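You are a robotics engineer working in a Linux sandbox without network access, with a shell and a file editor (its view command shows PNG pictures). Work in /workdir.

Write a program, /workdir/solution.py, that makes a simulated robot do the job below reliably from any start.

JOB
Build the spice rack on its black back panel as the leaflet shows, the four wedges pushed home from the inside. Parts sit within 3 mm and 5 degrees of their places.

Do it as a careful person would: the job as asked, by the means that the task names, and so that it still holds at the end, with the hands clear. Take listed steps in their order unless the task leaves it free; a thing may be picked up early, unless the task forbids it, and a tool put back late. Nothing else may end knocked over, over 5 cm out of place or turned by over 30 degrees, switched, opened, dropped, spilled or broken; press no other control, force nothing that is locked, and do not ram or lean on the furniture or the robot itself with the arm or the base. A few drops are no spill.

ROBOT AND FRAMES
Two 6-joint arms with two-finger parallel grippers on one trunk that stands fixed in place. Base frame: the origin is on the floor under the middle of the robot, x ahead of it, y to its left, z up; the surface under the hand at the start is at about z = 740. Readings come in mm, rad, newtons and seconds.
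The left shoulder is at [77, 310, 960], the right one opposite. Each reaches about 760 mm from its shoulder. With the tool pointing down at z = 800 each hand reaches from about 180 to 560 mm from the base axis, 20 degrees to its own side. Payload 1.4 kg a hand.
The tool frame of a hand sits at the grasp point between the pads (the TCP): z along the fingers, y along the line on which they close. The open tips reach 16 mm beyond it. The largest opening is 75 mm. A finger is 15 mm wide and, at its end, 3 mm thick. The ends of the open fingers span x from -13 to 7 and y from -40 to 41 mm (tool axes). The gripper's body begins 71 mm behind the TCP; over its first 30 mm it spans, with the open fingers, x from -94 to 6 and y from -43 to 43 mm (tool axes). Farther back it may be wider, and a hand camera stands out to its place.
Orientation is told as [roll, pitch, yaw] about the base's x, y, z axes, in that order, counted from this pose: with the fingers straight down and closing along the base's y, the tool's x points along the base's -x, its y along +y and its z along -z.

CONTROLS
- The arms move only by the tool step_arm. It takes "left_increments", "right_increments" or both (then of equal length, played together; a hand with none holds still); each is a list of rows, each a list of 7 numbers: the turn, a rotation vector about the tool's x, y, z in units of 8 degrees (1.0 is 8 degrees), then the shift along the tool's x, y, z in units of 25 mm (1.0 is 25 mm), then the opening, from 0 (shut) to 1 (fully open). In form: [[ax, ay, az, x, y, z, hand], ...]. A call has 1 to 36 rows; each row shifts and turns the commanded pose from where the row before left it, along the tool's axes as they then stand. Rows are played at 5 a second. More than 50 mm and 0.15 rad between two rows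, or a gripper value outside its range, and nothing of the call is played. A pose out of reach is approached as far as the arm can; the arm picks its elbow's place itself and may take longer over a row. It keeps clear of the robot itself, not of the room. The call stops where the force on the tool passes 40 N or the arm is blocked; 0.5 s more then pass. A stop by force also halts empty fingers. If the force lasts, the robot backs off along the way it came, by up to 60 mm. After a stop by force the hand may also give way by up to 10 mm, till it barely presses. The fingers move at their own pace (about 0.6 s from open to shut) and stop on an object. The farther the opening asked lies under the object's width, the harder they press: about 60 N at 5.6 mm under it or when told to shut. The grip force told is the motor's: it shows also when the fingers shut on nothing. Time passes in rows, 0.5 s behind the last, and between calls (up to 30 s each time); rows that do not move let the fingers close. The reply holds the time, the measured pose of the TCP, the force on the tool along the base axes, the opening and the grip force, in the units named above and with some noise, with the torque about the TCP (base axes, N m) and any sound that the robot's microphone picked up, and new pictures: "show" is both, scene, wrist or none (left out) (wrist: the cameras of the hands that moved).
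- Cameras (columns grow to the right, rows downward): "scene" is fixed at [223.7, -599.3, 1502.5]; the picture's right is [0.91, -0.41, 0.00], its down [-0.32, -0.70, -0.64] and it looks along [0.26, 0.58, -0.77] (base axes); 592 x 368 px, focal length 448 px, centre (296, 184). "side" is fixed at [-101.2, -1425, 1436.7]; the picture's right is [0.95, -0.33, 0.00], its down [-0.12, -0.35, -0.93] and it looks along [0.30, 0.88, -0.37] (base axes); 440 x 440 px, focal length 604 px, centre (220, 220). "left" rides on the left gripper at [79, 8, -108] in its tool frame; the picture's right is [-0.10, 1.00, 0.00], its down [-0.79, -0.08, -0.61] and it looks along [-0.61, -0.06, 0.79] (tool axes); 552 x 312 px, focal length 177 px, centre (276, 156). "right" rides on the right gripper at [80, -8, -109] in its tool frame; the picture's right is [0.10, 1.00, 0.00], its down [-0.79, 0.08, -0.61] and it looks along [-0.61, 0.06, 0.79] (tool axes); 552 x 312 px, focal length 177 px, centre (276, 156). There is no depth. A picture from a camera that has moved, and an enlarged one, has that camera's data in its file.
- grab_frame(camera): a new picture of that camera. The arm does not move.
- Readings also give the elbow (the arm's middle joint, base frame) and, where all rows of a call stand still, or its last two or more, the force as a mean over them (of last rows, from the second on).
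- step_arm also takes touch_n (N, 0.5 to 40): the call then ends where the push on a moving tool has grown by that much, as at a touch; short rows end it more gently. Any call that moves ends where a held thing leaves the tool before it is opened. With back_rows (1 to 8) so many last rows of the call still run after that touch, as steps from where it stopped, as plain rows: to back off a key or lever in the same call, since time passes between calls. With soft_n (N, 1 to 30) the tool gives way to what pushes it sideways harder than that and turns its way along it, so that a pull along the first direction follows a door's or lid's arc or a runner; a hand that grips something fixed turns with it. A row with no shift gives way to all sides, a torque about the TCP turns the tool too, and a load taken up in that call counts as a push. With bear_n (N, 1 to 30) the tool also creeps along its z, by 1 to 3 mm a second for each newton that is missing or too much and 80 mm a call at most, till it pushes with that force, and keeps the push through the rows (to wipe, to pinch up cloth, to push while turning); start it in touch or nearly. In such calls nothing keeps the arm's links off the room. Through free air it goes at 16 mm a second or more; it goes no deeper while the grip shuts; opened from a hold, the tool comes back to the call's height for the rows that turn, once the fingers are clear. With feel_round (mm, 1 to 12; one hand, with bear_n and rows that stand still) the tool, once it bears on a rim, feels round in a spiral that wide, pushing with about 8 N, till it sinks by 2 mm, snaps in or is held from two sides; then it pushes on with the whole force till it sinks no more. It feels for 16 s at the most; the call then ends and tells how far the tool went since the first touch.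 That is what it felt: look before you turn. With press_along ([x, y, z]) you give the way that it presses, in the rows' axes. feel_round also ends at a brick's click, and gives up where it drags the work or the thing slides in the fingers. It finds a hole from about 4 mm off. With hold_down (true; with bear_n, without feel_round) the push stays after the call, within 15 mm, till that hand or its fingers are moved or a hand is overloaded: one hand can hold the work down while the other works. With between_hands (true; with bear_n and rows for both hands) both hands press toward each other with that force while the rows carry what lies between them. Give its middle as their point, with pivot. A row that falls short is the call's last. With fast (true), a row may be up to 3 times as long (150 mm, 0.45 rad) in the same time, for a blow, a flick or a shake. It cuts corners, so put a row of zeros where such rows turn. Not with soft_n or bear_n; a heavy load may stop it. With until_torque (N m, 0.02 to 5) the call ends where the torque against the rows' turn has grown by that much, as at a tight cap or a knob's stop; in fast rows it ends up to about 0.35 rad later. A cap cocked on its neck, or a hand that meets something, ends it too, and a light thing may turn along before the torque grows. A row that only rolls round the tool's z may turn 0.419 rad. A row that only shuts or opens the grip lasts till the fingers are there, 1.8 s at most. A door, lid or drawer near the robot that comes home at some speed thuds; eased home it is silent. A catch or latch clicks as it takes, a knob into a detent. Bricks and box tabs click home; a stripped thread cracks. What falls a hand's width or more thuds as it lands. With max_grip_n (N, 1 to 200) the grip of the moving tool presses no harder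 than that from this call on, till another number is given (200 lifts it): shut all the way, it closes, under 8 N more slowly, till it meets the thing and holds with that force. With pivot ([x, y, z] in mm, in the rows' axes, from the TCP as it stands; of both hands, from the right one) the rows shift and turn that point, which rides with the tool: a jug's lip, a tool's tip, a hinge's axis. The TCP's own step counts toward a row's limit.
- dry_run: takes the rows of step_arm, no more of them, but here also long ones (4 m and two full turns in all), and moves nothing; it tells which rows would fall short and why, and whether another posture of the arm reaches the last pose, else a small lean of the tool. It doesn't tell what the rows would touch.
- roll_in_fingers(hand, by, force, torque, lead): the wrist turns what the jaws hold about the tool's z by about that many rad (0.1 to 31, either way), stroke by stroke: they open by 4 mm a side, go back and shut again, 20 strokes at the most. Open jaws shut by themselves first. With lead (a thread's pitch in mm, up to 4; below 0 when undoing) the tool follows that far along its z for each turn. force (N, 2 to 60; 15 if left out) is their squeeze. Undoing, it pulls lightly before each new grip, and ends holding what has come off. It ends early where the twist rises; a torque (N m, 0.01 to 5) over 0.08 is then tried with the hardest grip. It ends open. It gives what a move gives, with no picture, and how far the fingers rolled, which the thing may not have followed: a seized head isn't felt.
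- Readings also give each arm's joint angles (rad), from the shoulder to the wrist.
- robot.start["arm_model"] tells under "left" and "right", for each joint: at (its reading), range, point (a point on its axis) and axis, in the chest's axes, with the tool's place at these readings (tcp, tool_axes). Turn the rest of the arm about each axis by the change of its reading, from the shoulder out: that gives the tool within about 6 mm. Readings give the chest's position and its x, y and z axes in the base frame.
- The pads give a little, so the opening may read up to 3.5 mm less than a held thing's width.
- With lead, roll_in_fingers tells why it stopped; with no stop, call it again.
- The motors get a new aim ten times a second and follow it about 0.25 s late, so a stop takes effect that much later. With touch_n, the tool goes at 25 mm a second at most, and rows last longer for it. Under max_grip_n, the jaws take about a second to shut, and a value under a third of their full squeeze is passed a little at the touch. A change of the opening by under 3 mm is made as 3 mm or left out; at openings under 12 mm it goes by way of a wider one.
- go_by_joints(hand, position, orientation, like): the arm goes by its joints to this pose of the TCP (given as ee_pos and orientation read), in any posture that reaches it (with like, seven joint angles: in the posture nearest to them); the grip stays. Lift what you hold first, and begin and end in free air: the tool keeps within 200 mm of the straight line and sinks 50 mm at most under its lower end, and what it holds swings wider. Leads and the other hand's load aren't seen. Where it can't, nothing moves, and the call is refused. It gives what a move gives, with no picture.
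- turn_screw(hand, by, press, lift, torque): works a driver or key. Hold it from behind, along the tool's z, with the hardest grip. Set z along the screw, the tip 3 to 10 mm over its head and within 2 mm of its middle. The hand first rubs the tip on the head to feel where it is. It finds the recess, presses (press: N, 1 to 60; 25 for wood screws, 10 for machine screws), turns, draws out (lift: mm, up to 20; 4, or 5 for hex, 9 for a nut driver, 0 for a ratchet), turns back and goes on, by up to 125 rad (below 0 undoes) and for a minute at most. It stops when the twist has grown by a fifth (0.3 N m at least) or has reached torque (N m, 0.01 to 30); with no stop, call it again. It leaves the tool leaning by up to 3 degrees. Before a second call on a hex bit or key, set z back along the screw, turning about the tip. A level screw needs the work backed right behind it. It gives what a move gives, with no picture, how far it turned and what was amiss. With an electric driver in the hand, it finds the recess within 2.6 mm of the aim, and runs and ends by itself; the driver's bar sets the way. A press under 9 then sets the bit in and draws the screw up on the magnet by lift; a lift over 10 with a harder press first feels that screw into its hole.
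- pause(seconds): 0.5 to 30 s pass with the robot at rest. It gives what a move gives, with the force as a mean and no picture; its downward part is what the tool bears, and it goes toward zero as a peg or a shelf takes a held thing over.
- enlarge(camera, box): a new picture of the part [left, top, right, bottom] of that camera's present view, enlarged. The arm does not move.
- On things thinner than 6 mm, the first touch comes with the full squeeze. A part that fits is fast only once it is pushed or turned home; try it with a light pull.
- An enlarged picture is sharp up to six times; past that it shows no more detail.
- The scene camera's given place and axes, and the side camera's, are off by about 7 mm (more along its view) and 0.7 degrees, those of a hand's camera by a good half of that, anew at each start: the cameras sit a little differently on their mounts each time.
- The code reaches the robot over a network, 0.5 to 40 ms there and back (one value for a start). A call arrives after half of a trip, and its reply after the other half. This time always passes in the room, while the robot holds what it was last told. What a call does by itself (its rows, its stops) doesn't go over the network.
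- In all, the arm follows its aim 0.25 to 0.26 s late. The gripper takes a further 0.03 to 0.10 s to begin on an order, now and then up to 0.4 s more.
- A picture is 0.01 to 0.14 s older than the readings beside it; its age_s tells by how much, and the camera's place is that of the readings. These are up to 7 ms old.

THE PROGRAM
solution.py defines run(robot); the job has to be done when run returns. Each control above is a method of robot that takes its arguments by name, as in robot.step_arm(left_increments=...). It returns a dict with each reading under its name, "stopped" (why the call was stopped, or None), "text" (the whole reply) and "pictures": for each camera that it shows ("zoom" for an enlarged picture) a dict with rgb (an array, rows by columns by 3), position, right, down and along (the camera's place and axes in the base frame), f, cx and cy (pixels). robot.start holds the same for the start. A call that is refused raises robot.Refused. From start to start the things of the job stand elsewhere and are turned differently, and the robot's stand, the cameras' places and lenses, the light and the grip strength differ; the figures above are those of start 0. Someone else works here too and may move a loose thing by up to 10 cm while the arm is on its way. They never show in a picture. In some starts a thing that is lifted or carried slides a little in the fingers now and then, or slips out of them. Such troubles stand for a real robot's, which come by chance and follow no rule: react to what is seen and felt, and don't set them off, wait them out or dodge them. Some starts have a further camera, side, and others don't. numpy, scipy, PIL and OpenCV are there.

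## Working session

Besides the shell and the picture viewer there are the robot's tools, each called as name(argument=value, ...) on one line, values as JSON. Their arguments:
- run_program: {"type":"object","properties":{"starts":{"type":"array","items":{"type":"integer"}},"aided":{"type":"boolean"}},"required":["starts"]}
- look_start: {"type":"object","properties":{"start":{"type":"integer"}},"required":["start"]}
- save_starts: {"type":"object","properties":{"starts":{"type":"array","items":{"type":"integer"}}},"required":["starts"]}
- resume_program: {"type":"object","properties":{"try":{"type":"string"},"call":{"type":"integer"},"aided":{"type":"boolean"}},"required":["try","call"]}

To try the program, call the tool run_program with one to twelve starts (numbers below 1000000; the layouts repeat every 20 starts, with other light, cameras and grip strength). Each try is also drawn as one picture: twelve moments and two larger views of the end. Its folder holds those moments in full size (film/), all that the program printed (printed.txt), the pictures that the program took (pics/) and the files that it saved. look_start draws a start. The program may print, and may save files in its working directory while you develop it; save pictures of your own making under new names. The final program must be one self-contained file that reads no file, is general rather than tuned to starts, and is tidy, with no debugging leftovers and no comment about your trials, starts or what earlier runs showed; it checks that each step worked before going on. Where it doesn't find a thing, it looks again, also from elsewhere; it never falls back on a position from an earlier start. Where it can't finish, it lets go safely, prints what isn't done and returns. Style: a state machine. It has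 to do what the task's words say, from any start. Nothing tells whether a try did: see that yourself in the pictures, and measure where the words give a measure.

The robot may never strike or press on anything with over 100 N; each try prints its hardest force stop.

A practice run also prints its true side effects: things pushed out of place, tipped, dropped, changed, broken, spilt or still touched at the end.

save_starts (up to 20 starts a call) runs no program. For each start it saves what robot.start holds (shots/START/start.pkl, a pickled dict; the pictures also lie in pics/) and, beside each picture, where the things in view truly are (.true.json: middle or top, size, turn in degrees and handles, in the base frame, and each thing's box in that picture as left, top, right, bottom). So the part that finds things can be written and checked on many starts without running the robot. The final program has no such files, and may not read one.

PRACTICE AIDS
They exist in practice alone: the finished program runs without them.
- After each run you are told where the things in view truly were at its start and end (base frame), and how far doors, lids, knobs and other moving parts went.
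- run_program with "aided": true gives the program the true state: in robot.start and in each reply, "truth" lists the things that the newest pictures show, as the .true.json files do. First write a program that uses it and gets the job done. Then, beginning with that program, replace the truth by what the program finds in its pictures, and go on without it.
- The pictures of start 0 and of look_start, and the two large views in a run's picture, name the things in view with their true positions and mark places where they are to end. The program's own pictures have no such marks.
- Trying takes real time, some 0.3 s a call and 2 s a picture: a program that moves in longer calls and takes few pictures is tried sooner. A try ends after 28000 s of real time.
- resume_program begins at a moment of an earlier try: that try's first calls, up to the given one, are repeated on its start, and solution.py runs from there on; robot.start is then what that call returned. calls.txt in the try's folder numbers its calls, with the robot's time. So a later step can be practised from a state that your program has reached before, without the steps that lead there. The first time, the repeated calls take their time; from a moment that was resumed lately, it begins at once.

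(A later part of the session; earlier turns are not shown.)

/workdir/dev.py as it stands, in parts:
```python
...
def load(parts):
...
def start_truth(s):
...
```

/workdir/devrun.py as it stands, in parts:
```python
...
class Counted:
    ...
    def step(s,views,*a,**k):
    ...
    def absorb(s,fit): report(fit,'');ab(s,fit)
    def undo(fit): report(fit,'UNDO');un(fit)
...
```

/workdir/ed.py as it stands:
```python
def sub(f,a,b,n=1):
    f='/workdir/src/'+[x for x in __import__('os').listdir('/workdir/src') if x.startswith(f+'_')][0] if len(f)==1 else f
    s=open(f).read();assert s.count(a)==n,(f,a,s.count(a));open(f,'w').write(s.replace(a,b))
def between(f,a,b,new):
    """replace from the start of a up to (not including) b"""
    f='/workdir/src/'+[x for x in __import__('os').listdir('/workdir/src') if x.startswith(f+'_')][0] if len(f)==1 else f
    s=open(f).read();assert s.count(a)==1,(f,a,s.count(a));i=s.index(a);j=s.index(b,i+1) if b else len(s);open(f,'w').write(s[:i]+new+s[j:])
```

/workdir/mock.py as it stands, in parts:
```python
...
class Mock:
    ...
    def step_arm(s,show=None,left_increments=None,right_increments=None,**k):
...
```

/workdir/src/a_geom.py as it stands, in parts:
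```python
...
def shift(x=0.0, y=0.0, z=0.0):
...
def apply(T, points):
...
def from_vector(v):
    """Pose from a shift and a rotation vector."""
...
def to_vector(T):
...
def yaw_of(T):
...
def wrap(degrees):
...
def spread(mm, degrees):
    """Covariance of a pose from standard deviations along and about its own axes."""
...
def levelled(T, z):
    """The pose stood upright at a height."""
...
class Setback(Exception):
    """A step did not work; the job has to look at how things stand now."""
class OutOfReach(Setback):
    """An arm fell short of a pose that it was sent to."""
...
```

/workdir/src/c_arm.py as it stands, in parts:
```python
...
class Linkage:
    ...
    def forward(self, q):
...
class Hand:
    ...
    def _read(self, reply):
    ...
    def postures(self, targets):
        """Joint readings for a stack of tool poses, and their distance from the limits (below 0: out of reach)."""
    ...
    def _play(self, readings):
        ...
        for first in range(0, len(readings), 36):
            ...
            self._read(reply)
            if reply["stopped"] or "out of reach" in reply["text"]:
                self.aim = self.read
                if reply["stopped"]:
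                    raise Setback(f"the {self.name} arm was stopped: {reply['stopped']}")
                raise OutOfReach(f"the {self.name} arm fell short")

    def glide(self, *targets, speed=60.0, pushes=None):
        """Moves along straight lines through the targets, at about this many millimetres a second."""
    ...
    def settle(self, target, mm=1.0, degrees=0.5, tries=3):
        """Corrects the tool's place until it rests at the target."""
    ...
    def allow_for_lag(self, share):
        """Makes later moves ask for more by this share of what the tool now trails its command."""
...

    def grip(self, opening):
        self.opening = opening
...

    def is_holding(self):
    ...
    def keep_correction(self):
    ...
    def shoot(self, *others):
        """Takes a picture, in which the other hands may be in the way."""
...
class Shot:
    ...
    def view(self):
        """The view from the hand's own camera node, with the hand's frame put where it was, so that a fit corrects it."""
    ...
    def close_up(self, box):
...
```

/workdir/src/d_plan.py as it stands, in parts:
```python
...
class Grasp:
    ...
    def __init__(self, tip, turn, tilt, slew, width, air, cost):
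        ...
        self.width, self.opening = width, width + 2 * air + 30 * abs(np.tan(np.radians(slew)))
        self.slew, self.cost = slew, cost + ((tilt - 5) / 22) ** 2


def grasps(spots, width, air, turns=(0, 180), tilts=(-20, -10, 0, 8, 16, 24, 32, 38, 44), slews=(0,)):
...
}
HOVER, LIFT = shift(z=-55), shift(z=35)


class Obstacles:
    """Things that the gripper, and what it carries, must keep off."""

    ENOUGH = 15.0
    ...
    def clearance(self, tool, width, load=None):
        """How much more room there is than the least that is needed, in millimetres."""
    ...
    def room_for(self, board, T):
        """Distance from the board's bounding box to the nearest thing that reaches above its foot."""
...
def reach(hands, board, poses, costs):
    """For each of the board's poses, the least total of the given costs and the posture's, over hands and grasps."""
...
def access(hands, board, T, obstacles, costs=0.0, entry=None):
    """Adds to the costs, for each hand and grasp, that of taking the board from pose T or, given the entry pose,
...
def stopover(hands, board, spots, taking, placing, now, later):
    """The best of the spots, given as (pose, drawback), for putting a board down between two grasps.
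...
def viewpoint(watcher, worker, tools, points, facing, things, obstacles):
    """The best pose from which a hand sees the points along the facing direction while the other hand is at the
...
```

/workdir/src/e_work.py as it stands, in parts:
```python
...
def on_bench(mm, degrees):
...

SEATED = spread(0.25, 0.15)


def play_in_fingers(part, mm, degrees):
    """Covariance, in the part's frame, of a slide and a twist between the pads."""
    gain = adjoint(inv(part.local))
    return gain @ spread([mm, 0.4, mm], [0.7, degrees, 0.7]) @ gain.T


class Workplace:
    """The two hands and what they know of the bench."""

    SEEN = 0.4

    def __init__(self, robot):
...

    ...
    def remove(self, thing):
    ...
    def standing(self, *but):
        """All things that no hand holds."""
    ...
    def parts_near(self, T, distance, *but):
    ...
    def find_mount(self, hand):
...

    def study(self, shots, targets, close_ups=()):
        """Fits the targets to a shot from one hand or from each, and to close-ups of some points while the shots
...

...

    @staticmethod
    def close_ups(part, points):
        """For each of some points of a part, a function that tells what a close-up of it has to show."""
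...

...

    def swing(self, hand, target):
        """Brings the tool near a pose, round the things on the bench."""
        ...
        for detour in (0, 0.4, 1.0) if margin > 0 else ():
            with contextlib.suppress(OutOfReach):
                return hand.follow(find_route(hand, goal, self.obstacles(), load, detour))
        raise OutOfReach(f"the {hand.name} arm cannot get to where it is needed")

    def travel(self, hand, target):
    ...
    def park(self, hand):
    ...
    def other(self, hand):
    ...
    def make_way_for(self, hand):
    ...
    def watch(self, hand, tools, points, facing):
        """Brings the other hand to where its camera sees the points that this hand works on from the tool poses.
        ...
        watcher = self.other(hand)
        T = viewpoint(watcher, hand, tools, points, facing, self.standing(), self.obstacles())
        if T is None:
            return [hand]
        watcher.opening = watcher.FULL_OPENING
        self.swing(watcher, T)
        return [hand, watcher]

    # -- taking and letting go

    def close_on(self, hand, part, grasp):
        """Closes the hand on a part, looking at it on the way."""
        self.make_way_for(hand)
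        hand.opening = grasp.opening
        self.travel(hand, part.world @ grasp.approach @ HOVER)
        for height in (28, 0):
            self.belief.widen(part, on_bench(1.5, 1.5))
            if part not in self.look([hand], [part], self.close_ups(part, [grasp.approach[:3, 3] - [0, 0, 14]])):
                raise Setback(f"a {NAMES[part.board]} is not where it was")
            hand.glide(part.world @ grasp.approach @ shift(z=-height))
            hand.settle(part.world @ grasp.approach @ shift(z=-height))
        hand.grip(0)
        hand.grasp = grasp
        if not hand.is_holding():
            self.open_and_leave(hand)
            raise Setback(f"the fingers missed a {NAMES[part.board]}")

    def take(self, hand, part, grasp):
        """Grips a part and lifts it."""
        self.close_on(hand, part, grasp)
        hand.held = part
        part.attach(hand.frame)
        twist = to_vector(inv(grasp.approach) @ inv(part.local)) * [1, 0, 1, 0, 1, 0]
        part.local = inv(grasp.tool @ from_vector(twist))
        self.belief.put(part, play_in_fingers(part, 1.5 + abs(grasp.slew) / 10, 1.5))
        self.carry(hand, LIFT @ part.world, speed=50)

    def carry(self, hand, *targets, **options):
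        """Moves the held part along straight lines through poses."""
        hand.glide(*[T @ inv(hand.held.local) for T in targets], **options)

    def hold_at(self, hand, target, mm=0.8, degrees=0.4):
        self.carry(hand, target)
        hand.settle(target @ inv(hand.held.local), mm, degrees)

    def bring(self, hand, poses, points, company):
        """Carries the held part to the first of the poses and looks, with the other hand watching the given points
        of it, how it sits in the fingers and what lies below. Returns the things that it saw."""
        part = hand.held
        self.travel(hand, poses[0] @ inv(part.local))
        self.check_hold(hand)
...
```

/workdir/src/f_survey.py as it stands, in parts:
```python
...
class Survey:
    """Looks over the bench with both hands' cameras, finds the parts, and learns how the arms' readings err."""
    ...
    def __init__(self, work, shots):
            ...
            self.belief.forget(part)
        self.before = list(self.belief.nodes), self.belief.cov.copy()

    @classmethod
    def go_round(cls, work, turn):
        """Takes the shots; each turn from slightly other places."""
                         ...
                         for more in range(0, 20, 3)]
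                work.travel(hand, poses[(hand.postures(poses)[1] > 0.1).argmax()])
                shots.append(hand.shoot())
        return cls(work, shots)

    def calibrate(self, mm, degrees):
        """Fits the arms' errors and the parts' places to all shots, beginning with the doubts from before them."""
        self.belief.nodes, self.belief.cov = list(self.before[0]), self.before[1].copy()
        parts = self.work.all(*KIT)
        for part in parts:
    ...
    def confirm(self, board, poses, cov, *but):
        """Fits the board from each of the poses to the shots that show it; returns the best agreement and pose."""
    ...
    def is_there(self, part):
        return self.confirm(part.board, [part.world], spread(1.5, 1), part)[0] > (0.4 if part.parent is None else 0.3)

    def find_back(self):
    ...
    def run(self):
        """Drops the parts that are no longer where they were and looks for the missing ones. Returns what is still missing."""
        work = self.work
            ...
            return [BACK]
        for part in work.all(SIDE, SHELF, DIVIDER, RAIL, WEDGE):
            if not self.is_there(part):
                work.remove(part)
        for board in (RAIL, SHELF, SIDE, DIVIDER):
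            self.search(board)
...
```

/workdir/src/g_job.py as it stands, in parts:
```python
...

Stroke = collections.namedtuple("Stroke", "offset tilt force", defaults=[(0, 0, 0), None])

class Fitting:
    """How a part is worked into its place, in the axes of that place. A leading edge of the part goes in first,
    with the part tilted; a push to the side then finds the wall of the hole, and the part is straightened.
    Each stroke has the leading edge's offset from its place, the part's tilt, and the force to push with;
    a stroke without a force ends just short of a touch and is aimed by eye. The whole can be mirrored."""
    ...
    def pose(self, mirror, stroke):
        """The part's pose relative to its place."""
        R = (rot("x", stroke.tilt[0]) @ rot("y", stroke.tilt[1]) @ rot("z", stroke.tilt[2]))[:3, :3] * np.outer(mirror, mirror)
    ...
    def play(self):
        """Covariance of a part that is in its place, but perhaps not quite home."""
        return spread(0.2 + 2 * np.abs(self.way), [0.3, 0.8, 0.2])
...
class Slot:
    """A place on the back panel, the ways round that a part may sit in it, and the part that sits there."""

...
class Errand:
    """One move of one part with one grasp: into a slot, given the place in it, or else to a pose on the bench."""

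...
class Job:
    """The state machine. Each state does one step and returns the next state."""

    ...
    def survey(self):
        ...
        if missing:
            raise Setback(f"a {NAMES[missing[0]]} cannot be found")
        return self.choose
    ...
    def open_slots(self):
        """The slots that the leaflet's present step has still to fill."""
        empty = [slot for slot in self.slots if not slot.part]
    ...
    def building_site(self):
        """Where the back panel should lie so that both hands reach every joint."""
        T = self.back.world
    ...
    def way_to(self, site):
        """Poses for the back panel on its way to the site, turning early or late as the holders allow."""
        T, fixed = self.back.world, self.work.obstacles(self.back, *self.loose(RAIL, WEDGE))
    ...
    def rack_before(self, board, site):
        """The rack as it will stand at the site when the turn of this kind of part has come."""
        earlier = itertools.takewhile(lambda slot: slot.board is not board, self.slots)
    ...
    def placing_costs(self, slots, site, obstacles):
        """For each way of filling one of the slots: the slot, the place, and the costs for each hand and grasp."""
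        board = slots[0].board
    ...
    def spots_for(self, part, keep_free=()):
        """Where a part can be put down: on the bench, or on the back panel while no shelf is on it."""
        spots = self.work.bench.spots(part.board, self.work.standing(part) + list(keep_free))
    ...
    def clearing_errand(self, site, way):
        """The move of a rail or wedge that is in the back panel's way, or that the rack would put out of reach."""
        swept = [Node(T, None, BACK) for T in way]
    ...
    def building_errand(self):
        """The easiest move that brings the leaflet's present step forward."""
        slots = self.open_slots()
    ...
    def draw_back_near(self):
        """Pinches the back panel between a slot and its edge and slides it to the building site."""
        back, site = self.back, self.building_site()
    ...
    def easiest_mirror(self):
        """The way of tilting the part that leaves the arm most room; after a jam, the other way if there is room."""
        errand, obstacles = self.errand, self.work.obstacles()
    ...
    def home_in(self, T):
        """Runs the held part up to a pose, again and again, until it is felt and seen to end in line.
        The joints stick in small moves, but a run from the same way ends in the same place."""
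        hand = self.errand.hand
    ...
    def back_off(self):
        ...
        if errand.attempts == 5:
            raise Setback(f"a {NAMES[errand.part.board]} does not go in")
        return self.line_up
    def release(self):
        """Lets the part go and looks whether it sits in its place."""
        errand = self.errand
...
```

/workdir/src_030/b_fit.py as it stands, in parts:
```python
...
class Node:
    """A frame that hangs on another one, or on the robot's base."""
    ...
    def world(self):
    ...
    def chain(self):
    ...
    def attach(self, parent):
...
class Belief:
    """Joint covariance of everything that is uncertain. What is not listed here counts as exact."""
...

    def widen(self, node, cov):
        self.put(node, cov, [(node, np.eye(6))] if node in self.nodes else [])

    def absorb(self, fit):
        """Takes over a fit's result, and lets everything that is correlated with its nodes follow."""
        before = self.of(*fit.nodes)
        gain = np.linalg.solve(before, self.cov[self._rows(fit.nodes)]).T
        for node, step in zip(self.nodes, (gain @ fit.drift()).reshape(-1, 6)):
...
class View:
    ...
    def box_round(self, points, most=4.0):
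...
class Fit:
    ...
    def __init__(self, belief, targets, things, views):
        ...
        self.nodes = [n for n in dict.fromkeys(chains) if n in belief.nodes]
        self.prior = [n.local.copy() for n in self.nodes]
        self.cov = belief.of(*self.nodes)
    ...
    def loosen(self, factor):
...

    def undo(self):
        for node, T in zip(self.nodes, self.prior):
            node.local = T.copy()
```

View /workdir/v/z1.png

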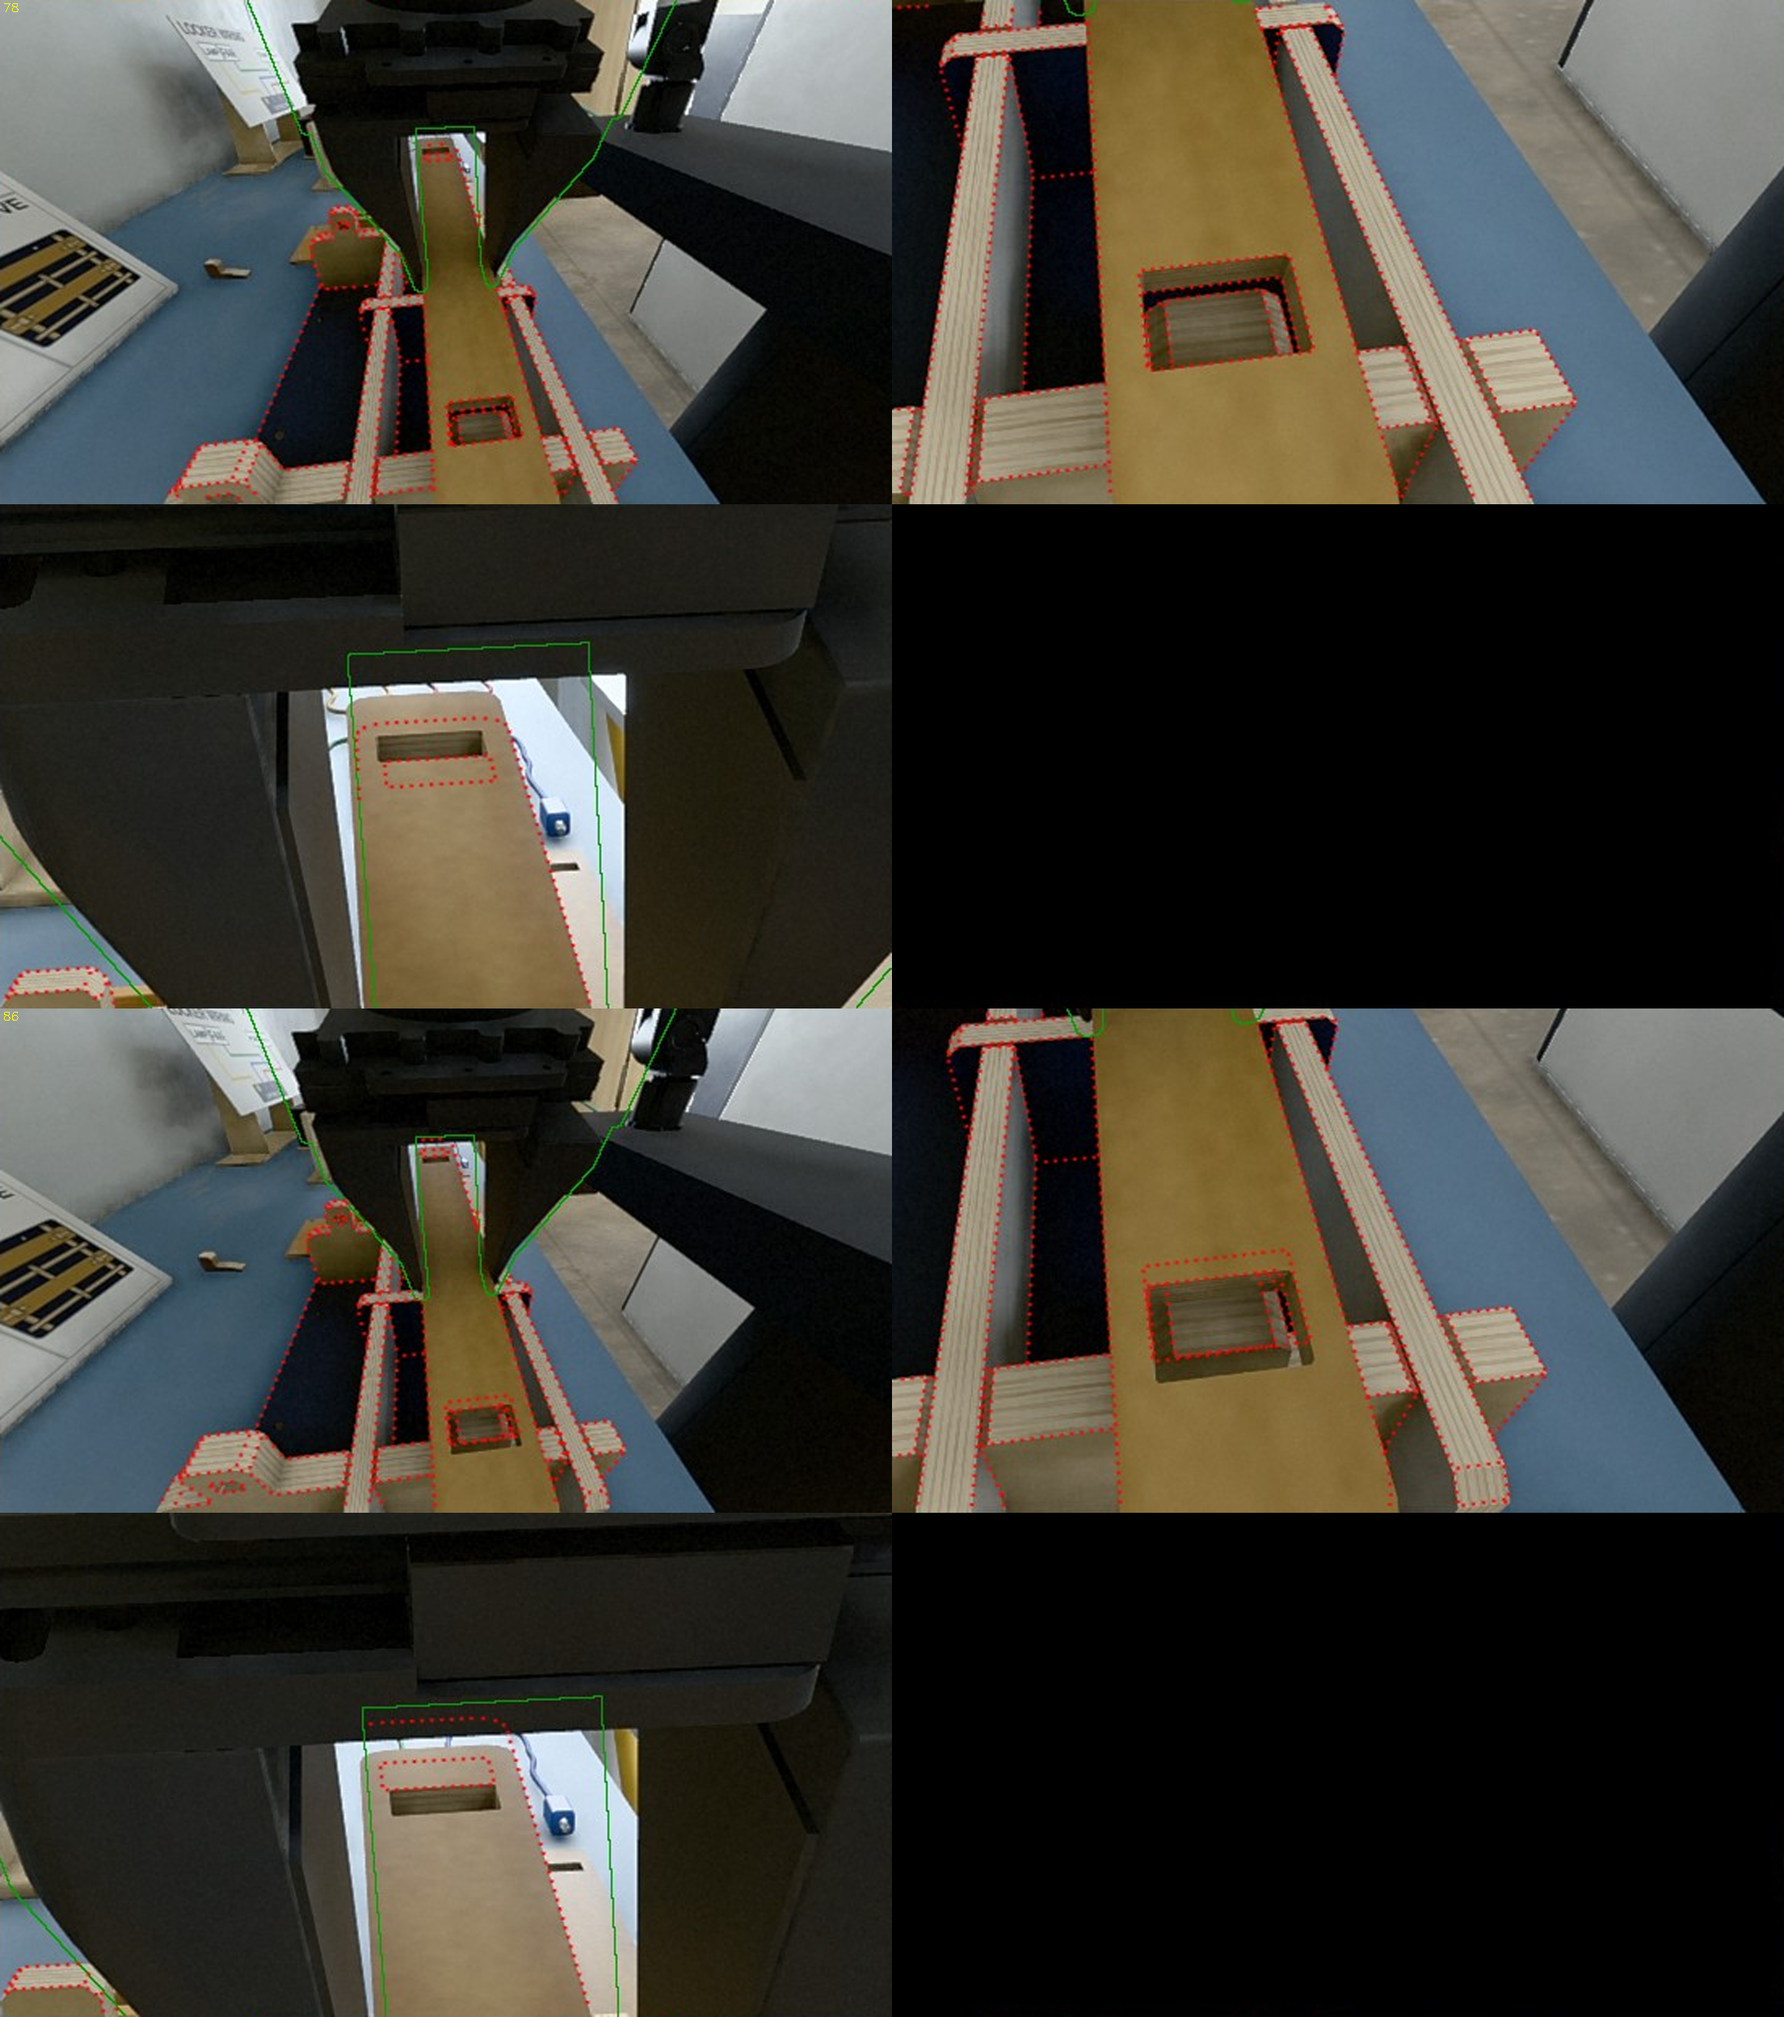

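View /workdir/v/z.png

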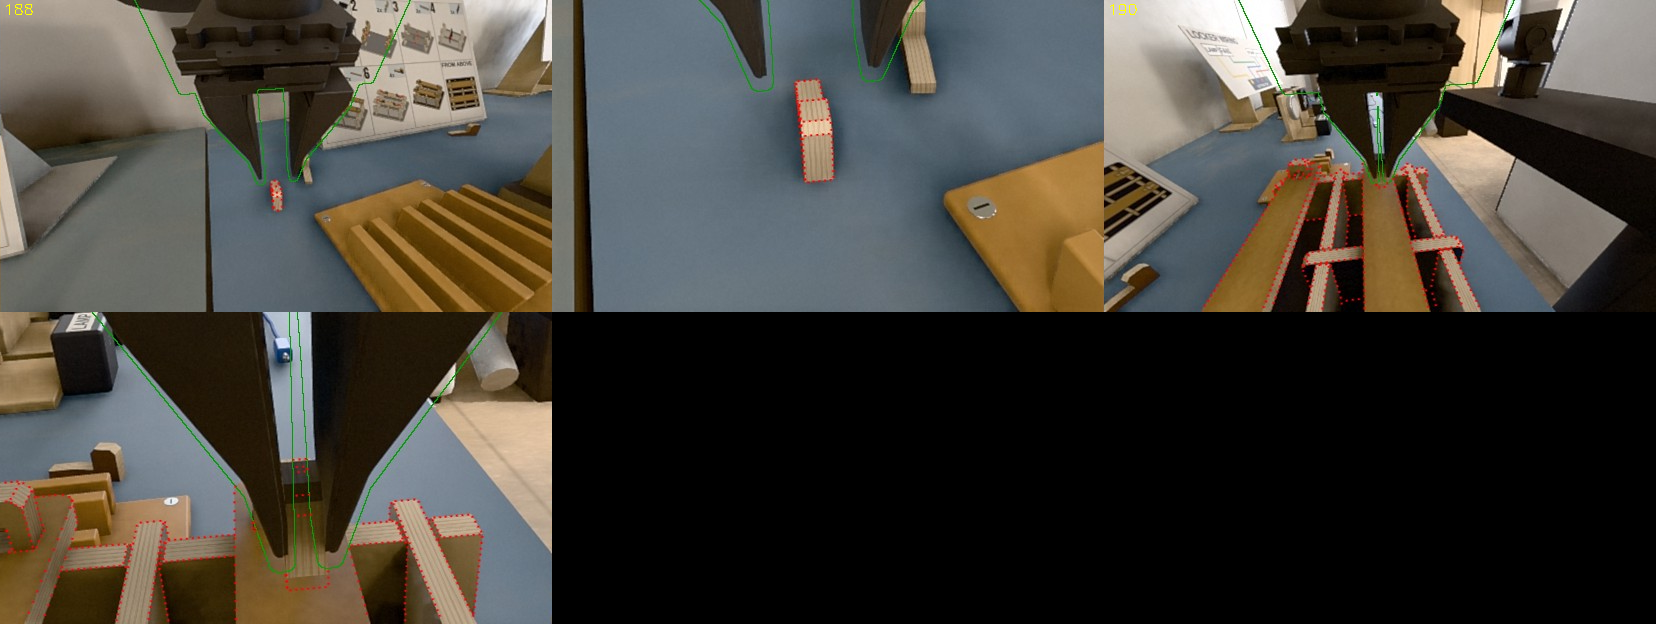

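```bash
cd /workdir; sed -n '/draw_back_near c91/,/pick_up c/p' runs/031_start41/log.txt | cut -c1-700 | head -24; cat dev.py | head -60; python - <<'E'
from dev import *
import pickle
for s in range(20):
    st=pickle.load(open(f'shots/{s}/start.pkl','rb'));T=start_truth(s)
    print(s,np.round(st['pictures']['scene']['position']).astype(int),'side' in st['pictures'] and np.round(st['pictures']['side']['position']).astype(int),'back',[(t['centre'][:2],t['yaw']) for t in T if 'back' in t['name']],'W',[(int(t['centre'][0]),int(t['centre'][1]),int(t['yaw'])) for t in T if 'wedge' in t['name']])
print(st['arm_model']['left']['range'])
E
```

```text
draw_back_near c91
  look9 c95  back 0.79/253 | moved 
  look10 c99  back 0.74/239 | moved 
  look11 c103  back 0.73/140 | moved back 0.9/0.8
  look12 c105  back 0.76/139 | moved back 1.0/0.7
  look13 c107  back 0.76/139 | moved back 1.0/0.7
  TEXT c108 right hand out of reach, approached as far as the arm can: row 1 (row 1: the arm can't take that pose from this posture; short by 0.0 mm and 0.07 rad)
Setback: the right arm fell short
recover c108
survey c108
  survey 45s [('back', '(421.5 -84.3 745.5 | -0.2 0.0 -90.7)'), ('rail', '(606.3 -392.0 744.6 | -0.0 0.0 14.7)'), ('rail', '(410.6 289.9 744.6 | 0.1 -0.1 -179.7)'), ('shelf', '(500.1 -265.2 775.9 | -0.3 -0.1 -0.0)'), ('shelf', '(499.8 -320.0 775.8 | -0.2 -0.1 -0.1)'), ('side', '(500.4 159.8 794.8 | 0.0 -0.1 -0.1)'), ('side', '(500.4 104.7 794.8 | -0.2 -0.1 -0.2)'), ('divider', '(500.7 214.8 776.0 | 0.2 -0.1 -0.1)'), ('wedge', '(373.9 224.7 751.2 | -0.0 -0.0 -142.6)'), ('wedge', '(340.9 -377.0 750.9 | 0.0 -0.0 -168.4)'), ('wedge', '(696.3 180.2 750.9 | 0.0 -0.0 -16.6)')]
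Setback: a wedge cannot be found
recover c144
survey c144
  survey 52s [('back', '(421.3 -84.1 745.5 | -0.2 -0.0 -90.6)'), ('rail', '(606.6 -391.7 744.6 | -0.0 0.1 14.8)'), ('rail', '(410.0 289.5 744.7 | 0.1 -0.0 -179.6)'), ('shelf', '(500.2 -264.9 775.9 | -0.4 -0.2 0.0)'), ('shelf', '(500.0 -319.9 775.9 | -0.4 -0.1 -0.0)'), ('side', '(500.4 159.5 794.7 | -0.0 -0.1 0.0)'), ('side', '(500.4 104.4 794.7 | -0.3 -0.1 -0.2)'), ('divider', '(500.6 214.2 776.0 | 0.1 -0.1 -0.1)'), ('wedge', '(373.8 224.5 751.2 | -0.0 -0.0 -142.6)'), ('wedge', '(341.1 -377.0 750.8 | 0.0 -0.0 -168.9)'), ('wedge', '(695.8 180.6 751.0 | 0.0 -0.0 -15.0)'), ('wedge', '(437.6 -393.2 751.0 | 0.0 -0.0 -154.5)')]
choose c179 2s -> pick_up left side u-20 turn0 tilt8 cost 1.1 from (500.4 159.5 794.7 | -0.0 -0.1 0.0) SLOT (-100.0 0.0 43.5 | 0.0 0.0 90.0)
pick_up c179
import numpy as np,cv2,pickle,json,glob,os,sys,time
from PIL import Image
def draw(M,view,things,targets=None,scale=1,gamma=.8,spacing=3,label=None):
    im=(255*(view.rgb/255.)**gamma).astype('u1')
    if True:
        im=im.copy();im[cv2.morphologyEx(view.hidden,cv2.MORPH_GRADIENT,np.ones((2,2),'u1'))>0]=(0,160,0)
    im=cv2.resize(im,None,fx=scale,fy=scale,interpolation=cv2.INTER_CUBIC)
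    for t in (targets or things):
        pts,px,n,m,e=M.edge_points(view,t,things,spacing*2)
        for p in (px+.5)*scale-.5:
            cv2.circle(im,(int(p[0]*16),int(p[1]*16)),12 if scale>1 else 8,(255,0,0),-1,cv2.LINE_AA,4)
    if label: cv2.putText(im,label,(3,12),0,.42,(255,255,0),1,cv2.LINE_AA)
    return im
def grid(ims,cols,out='/workdir/v/z.png'):
    h=max(i.shape[0] for i in ims);w=max(i.shape[1] for i in ims)
    W=np.zeros((h*((len(ims)+cols-1)//cols),w*cols,3),'u1')
    for j,i in enumerate(ims): W[(j//cols)*h:(j//cols)*h+i.shape[0],(j%cols)*w:(j%cols)*w+i.shape[1]]=i
    Image.fromarray(W).save(out,quality=90)
def load(parts):
    import types
    M=types.ModuleType('M');sys.modules['M']=M
    for p in parts:
        f=glob.glob(f'/workdir/src/{p}_*.py')[0]
        exec(compile(open(f).read(),f,'exec'),M.__dict__)
    return M
def camT(p):
    from scipy.spatial.transform import Rotation
    T=np.eye(4);T[:3,:3]=Rotation.from_matrix(np.c_[p['right'],p['down'],p['along']]).as_matrix();T[:3,3]=p['position'];return T
def truth_nodes(M,truth):
    B={'spice rack back':M.BACK,'birch side panel':M.SIDE,'white shelf strip':M.SHELF,'oak guard rail':M.RAIL,'walnut wedge':M.WEDGE,'black divider':M.DIVIDER}
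    out=[]
    for t in truth:
        if t['name'] in B:
            c=np.array(t['centre'],float)
            if t['name']=='oak guard rail' and c[2]<750:c[2]=744.5
            n=M.Node(M.shift(*c)@M.rot('z',t['yaw']),None,B[t['name']]);n.name=t['name'];out.append(n)
    return out
def start_truth(s):
    th={}
    for f in sorted(glob.glob(f'/workdir/shots/{s%20}/pics/*.true.json')):
        for t in json.load(open(f))['things']: th[(t['name'],tuple(t['centre']))]=t
    return list(th.values())
np.set_printoptions(precision=2,suppress=True,linewidth=200)
0 [ 224 -599 1502] [ -101 -1425  1437] back [([499.0, -40.0], -95.0)] W [(645, 256, 160), (620, 310, -15), (488, -335, -18), (647, -79, 67)]
1 [ 603  387 1646] [   2 -864 1119] back [([518.0, -74.0], -112.0)] W [(373, 225, -143), (695, 181, -15), (438, -394, -154), (341, -378, -169)]
2 [ -73 -429 1639] [  29 -848 1126] back [([530.0, -10.0], 93.0)] W [(384, 324, 114), (667, 199, -18), (303, -388, -104), (385, -374, 50)]
3 [ 640  820 1877] [ 201 -834 1230] back [([462.0, -14.0], -91.0)] W [(289, 347, 77), (591, 291, -119), (581, -181, -6), (452, -393, -31)]
4 [ 162  543 1647] [   1 1207 1184] back [([526.0, -18.0], -86.0)] W [(659, 339, 7), (530, 345, -93), (391, 4, -93), (639, -181, 172)]
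5 [ 790 -542 1605] [ 248 -930 1142] back [([491.0, -22.0], 96.0)] W [(708, 268, 7), (681, 360, 63), (635, -60, 114), (512, -328, -145)]
6 [ 701 -678 1454] [ 174 -888 1214] back [([454.0, -25.0], -99.0)] W [(567, 324, 72), (477, 328, -9), (293, -71, 73), (564, -381, 108)]
7 [ 342  665 1590] [ 199 -838 1244] back [([528.0, -33.0], -101.0)] W [(367, 252, -81), (539, 368, -155), (475, -367, 4), (511, -424, -64)]
8 [  68  944 1706] [  95 -884 1223] back [([519.0, -20.0], -87.0)] W [(297, 280, -127), (657, 348, 94), (502, -362, -11), (482, -427, 142)]
9 [ 322  451 1644] [ -98 1861 1721] back [([524.0, -26.0], -91.0)] W [(408, 336, -141), (675, 216, -42), (616, -366, 86), (440, -343, 156)]
10 [ 586  446 1630] [ -90 -831 1183] back [([382.0, -19.0], -89.0)] W [(501, 310, -164), (210, 279, 101), (317, -353, 88), (519, -359, -128)]
11 [ 711  640 1887] [ 224 -921 1147] back [([539.0, -89.0], -88.0)] W [(337, 268, 64), (443, 277, 47), (461, -393, 119), (581, -406, 99)]
12 [ 623 1023 1534] [  -76 -1557  1305] back [([505.0, -33.0], -80.0)] W [(471, 355, -161), (597, 260, -40), (396, -394, -58), (518, -390, 108)]
13 [   4 -650 1930] [ -32  883 1077] back [([542.0, -24.0], -93.0)] W [(505, 336, 36), (671, 273, -49), (437, -329, -19), (382, -117, 147)]
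14 [  665 -1000  1594] [  36 -829 1084] back [([479.0, -37.0], -94.0)] W [(641, 319, 134), (322, 354, 131), (270, -120, 42), (344, -322, -32)]
15 [  46 -999 1719] [  -59 -1561  1523] back [([510.0, -17.0], -105.0)] W [(354, 236, -6), (360, 186, -155), (298, -239, 70), (584, -418, -37)]
16 [  -12 -1315  1877] [  55 -850 1125] back [([543.0, -26.0], -93.0)] W [(380, 252, -40), (333, 287, -86), (495, -410, 57), (452, -333, -70)]
17 [ 559  645 1483] [ 177 1182 1211] back [([489.0, -35.0], -88.0)] W [(302, 356, 114), (428, 334, 162), (477, -420, 70), (385, -416, -109)]
18 [ 781  670 1369] [ 146 -811 1247] back [([509.0, -72.0], -91.0)] W [(678, 206, -8), (475, 281, -76), (419, -420, -159), (426, -235, 166)]
19 [ 166 -745 1329] [ 252  749 1260] back [([486.0, -11.0], -91.0)] W [(345, 278, -7), (406, 323, -71), (472, -373, 100), (522, -355, -28)]
[[-2.58309, 3.01942], [-1.53589, 2.05949], [0.0, 0.0], [0.03491, 3.05433], [-1.53589, 1.53589], [0.03491, 3.10669], [-2.05949, 2.05949]]
```

```bash
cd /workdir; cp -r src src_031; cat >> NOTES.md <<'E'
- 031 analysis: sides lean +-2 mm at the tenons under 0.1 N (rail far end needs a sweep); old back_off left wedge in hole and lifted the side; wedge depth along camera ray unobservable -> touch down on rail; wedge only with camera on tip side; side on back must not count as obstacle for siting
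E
python - <<'E'
from ed import *
# ---- fit
sub('b','''    def widen(self, node, cov):
        self.put(node, cov, [(node, np.eye(6))] if node in self.nodes else [])
''','''    def widen(self, node, cov):
        self.put(node, cov, [(node, np.eye(6))] if node in self.nodes else [])

    def become(self, other):
        self.nodes, self.cov = list(other.nodes), other.cov.copy()
        return self
''')
sub('b','''    def undo(self):
        for node, T in zip(self.nodes, self.prior):
            node.local = T.copy()''','''    def undo(self):
        self.result = [node.local for node in self.nodes]
        for node, T in zip(self.nodes, self.prior):
            node.local = T.copy()

    def redo(self):
        for node, T in zip(self.nodes, self.result):
            node.local = T''')
sub('b','''        self.prior = [n.local.copy() for n in self.nodes]''','''        self.prior = self.result = [n.local.copy() for n in self.nodes]''')
# ---- arm
sub('c','''            if reply["stopped"] or "out of reach" in reply["text"]:
                self.aim = self.read
                if reply["stopped"]:
                    raise Setback(f"the {self.name} arm was stopped: {reply['stopped']}")
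                raise OutOfReach(f"the {self.name} arm fell short")
''','''            if reply["stopped"] or "out of reach" in reply["text"]:
                (distance, angle), self.aim = gap(self.aim, self.read), self.read
                if reply["stopped"]:
                    raise Setback(f"the {self.name} arm was stopped: {reply['stopped']}")
                if distance > 25 or angle > 10:
                    raise OutOfReach(f"the {self.name} arm fell short")
''')
# ---- workplace
between('e','    def study(self','    @staticmethod\n    def close_ups','''    def study(self, shots, targets, close_ups=(), slips=None):
        """Fits the targets to a shot from one hand or from each, and to close-ups of some points while the shots
        are new. The slips give, for some targets, how far they may have gone if they no longer fit where they were.
        Returns, for each target that it saw, the share of its edges that it found."""
        wide, near, targets = [shot.view() for shot in shots], [], list(targets)

        def fitted(belief):
            fit = Fit(belief, targets, self.things, wide)
            fit.step(wide, 8, 35, 150).loosen(8).step(wide, 6, 10)
            if close_ups:
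                near[:] = near or [shot.close_up(view.box_round(points())) for shot, view in zip(shots, wide) for points in close_ups]
                fit.loosen(8).step(wide + near, 8, 28, 40)
            return fit.loosen(4).step(wide + near, 8, 10).loosen(2).step(wide + near, 8, 5)

        while targets:
            fit = fitted(self.belief)
            if slips and min(fit.found[t] for t in slips) < self.PLAIN:
                fit.undo()
                bold = Belief().become(self.belief)
                for thing, cov in slips.items():
                    bold.widen(thing, cov)
                rival = fitted(bold)
                if rival.score > fit.score + self.CLEARLY_BETTER:
                    fit = rival
                    self.belief.become(bold)
                else:
                    rival.undo()
                    fit.redo()
            slips, missing = None, [t for t in targets if fit.count[t] >= 8 and fit.found[t] < self.SEEN]
            if not missing:
                self.belief.absorb(fit)
                return {t: fit.found[t] for t in targets if fit.count[t] >= 8}
            fit.undo()
            targets.remove(min(missing, key=fit.found.get))
        return {}

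    def look(self, hands, targets, close_ups=(), slips=None):
        shots = [hand.shoot(*[other for other in hands if other is not hand]) for hand in hands]
        seen = self.study(shots, targets, close_ups, slips)
        for hand in hands:
            hand.keep_correction()
        return seen

''')
sub('e','''    SEEN = 0.4
''','''    SEEN, PLAIN = 0.4, 0.85
    CLEARLY_BETTER = 15.0
''')
between('e','    def close_on(self',None,'''    def close_on(self, hand, part, grasp):
        """Closes the hand on a part, looking at it on the way."""
        self.make_way_for(hand)
        hand.opening = grasp.opening
        self.travel(hand, part.world @ grasp.approach @ HOVER)
        hand.grasp, self.eyes = grasp, [hand]
        close_ups = self.close_ups(part, [grasp.approach[:3, 3] - [0, 0, 14]])
        for height in (28, 0):
            self.belief.widen(part, on_bench(1.5, 1.5))
            if part not in self.look([hand], [part], close_ups, {part: on_bench(10, 8)}):
                raise Lost(part)
            hand.glide(part.world @ grasp.approach @ shift(z=-height))
            hand.settle(part.world @ grasp.approach @ shift(z=-height))
        hand.grip(0)
        if not hand.is_holding():
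            raise Lost(part)

    def take(self, hand, part, grasp):
        """Grips a part, which the fingers centre and turn into line."""
        self.close_on(hand, part, grasp)
        hand.held = part
        part.attach(hand.frame)
        twist = to_vector(inv(grasp.approach) @ inv(part.local)) * [1, 0, 1, 0, 1, 0]
        part.local = inv(grasp.tool @ from_vector(twist))
        self.belief.put(part, play_in_fingers(part, 1.5 + abs(grasp.slew) / 10, 1.5))

    def carry(self, hand, *targets, **options):
        """Moves the held part along straight lines through poses."""
        hand.glide(*[T @ inv(hand.held.local) for T in targets], **options)
        self.check_hold(hand)

    def bring(self, hand, T):
        """Carries the held part to a pose, round the things on the bench."""
        self.travel(hand, T @ inv(hand.held.local))
        self.check_hold(hand)

    @staticmethod
    def check_hold(hand):
        if not hand.is_holding():
            raise Setback(f"a {NAMES[hand.held.board]} has slipped out of the fingers")

    def look_at_held(self, hand, company, points, play):
        """Looks at the held part, which has this much play since the last look unless it has slid."""
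        part = hand.held
        self.belief.widen(part, play_in_fingers(part, play, play))
        return self.look(self.eyes, [part] + company, self.close_ups(part, points), {part: play_in_fingers(part, 7, 6)})

    def touch_down(self, hand, T):
        """Lowers the held part to a pose, and on until the hand stays behind its command because the part bears."""
        self.carry(hand, shift(z=9) @ T)
        hand.settle(shift(z=9) @ T @ inv(hand.held.local), 1.2, 0.7)
        for depth in range(4, 20, 3):
            self.carry(hand, shift(z=-depth) @ T, speed=28)
            if hand.pose[2, 3] - (T @ inv(hand.held.local))[2, 3] + depth > 3.2:
                break

    def put_down(self, hand, T):
        part, company = hand.held, self.parts_near(T, 120)
        foot = np.array([[0, 0, -part.board.size[2] / 2]])
        self.eyes = [hand]
        self.bring(hand, LIFT @ T)
        self.look_at_held(hand, company, foot, 1.0)
        self.touch_down(hand, T)
        hand.glide(hand.pose)
        self.let_go(hand, levelled(part.world, T[2, 3]), None, on_bench(2, 3))
        if part not in self.look([hand], [part] + company, self.close_ups(part, foot), {part: on_bench(8, 8)}):
            raise Lost(part)

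    def let_go(self, hand, local, parent, cov):
        part, hand.held = hand.held, None
        part.local, part.parent = local, parent
        self.belief.put(part, cov)
        self.open_and_leave(hand)

    @staticmethod
    def open_and_leave(hand):
        opening, hand.grasp, hand.aim = hand.grasp.opening, None, hand.read
        hand.grip(opening)
        hand.glide(hand.pose @ HOVER)
''')
sub('e','''        T = viewpoint(watcher, hand, tools, points, facing, self.standing(), self.obstacles())
        if T is None:
            return [hand]
        watcher.opening = watcher.FULL_OPENING
        self.swing(watcher, T)
        return [hand, watcher]
''','''        T = viewpoint(watcher, hand, tools, points, facing, self.standing(), self.obstacles())
        watcher.opening = watcher.FULL_OPENING
        if T is not None:
            with contextlib.suppress(OutOfReach):
                self.swing(watcher, T)
                return [hand, watcher]
        self.park(watcher)
        return [hand]
''')
sub('e','''SEATED = spread(0.25, 0.15)
''','''SEATED = spread(0.25, 0.15)


class Lost(Setback):
    """A part is not where it was thought to be."""

    def __init__(self, part):
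        super().__init__(f"a {NAMES[part.board]} is not where it was")
        self.part = part
''')
# ---- survey
sub('f','''        self.before = list(self.belief.nodes), self.belief.cov.copy()
''','''        self.before = Belief().become(self.belief)
''')
sub('f','''        self.belief.nodes, self.belief.cov = list(self.before[0]), self.before[1].copy()
''','''        self.belief.become(self.before)
''')
sub('f','''                work.travel(hand, poses[(hand.postures(poses)[1] > 0.1).argmax()])
                shots.append(hand.shoot())
''','''                with contextlib.suppress(OutOfReach):
                    work.travel(hand, poses[(hand.postures(poses)[1] > 0.1).argmax()])
                    shots.append(hand.shoot())
''')
sub('f','''        """Drops the parts that are no longer where they were and looks for the missing ones. Returns what is still missing."""''','''        """Looks for the parts that are not known. Returns the kinds that are still missing."""''')
sub('f','''        for part in work.all(SIDE, SHELF, DIVIDER, RAIL, WEDGE):
            if not self.is_there(part):
                work.remove(part)
''','')
sub('f','''        return self.confirm(part.board, [part.world], spread(1.5, 1), part)[0] > (0.4 if part.parent is None else 0.3)
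''','''        """Whether the part, or one that is mounted on it, shows where it is thought to be."""
        return any(self.confirm(t.board, [t.world], spread(1.5, 1), t)[0] > 0.4 for t in self.work.things if part in t.chain())
''')
E
cat > /tmp/newjob.py <<'E'


# ---------------------------------------------------------------- the joints of the rack

# The leading edge's offset from its place, the part's tilt, and the force to push with.
Stroke = collections.namedtuple("Stroke", "offset tilt force", defaults=[(0, 0, 0), (0, 0, 0)])

# A run-up to a pose just short of a touch, which is aimed by eye to within the slack; the pushes that follow;
# and for each end of the leading edge how near its place these have to bring it.
Stage = collections.namedtuple("Stage", "run_up aim slack pushes depths")


def straight_in(aim, way, slack, pushes, depths):
    return Stage(aim._replace(offset=np.subtract(aim.offset, 12 * np.array(way))), aim, slack, pushes, depths)


def home(force, ends):
    return Stage(None, None, None, [Stroke((0, 0, 0), force=force)], [1.5] * ends)


def swaying(stroke, force):
    return [stroke._replace(force=np.add(stroke.force, way * np.array(force))) for way in (1, -1, 0)]


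class Fitting:
    """How a part is worked into its place, in the axes of that place. A leading edge of the part goes in first,
    with the part tilted; a push to the side then finds the wall of the hole, and the part is straightened.
    The whole can be mirrored. A part that slides in over a bed first feels the bed's height."""

    def __init__(self, entry, way, sway, ends, mirrors, stages, bed=None):
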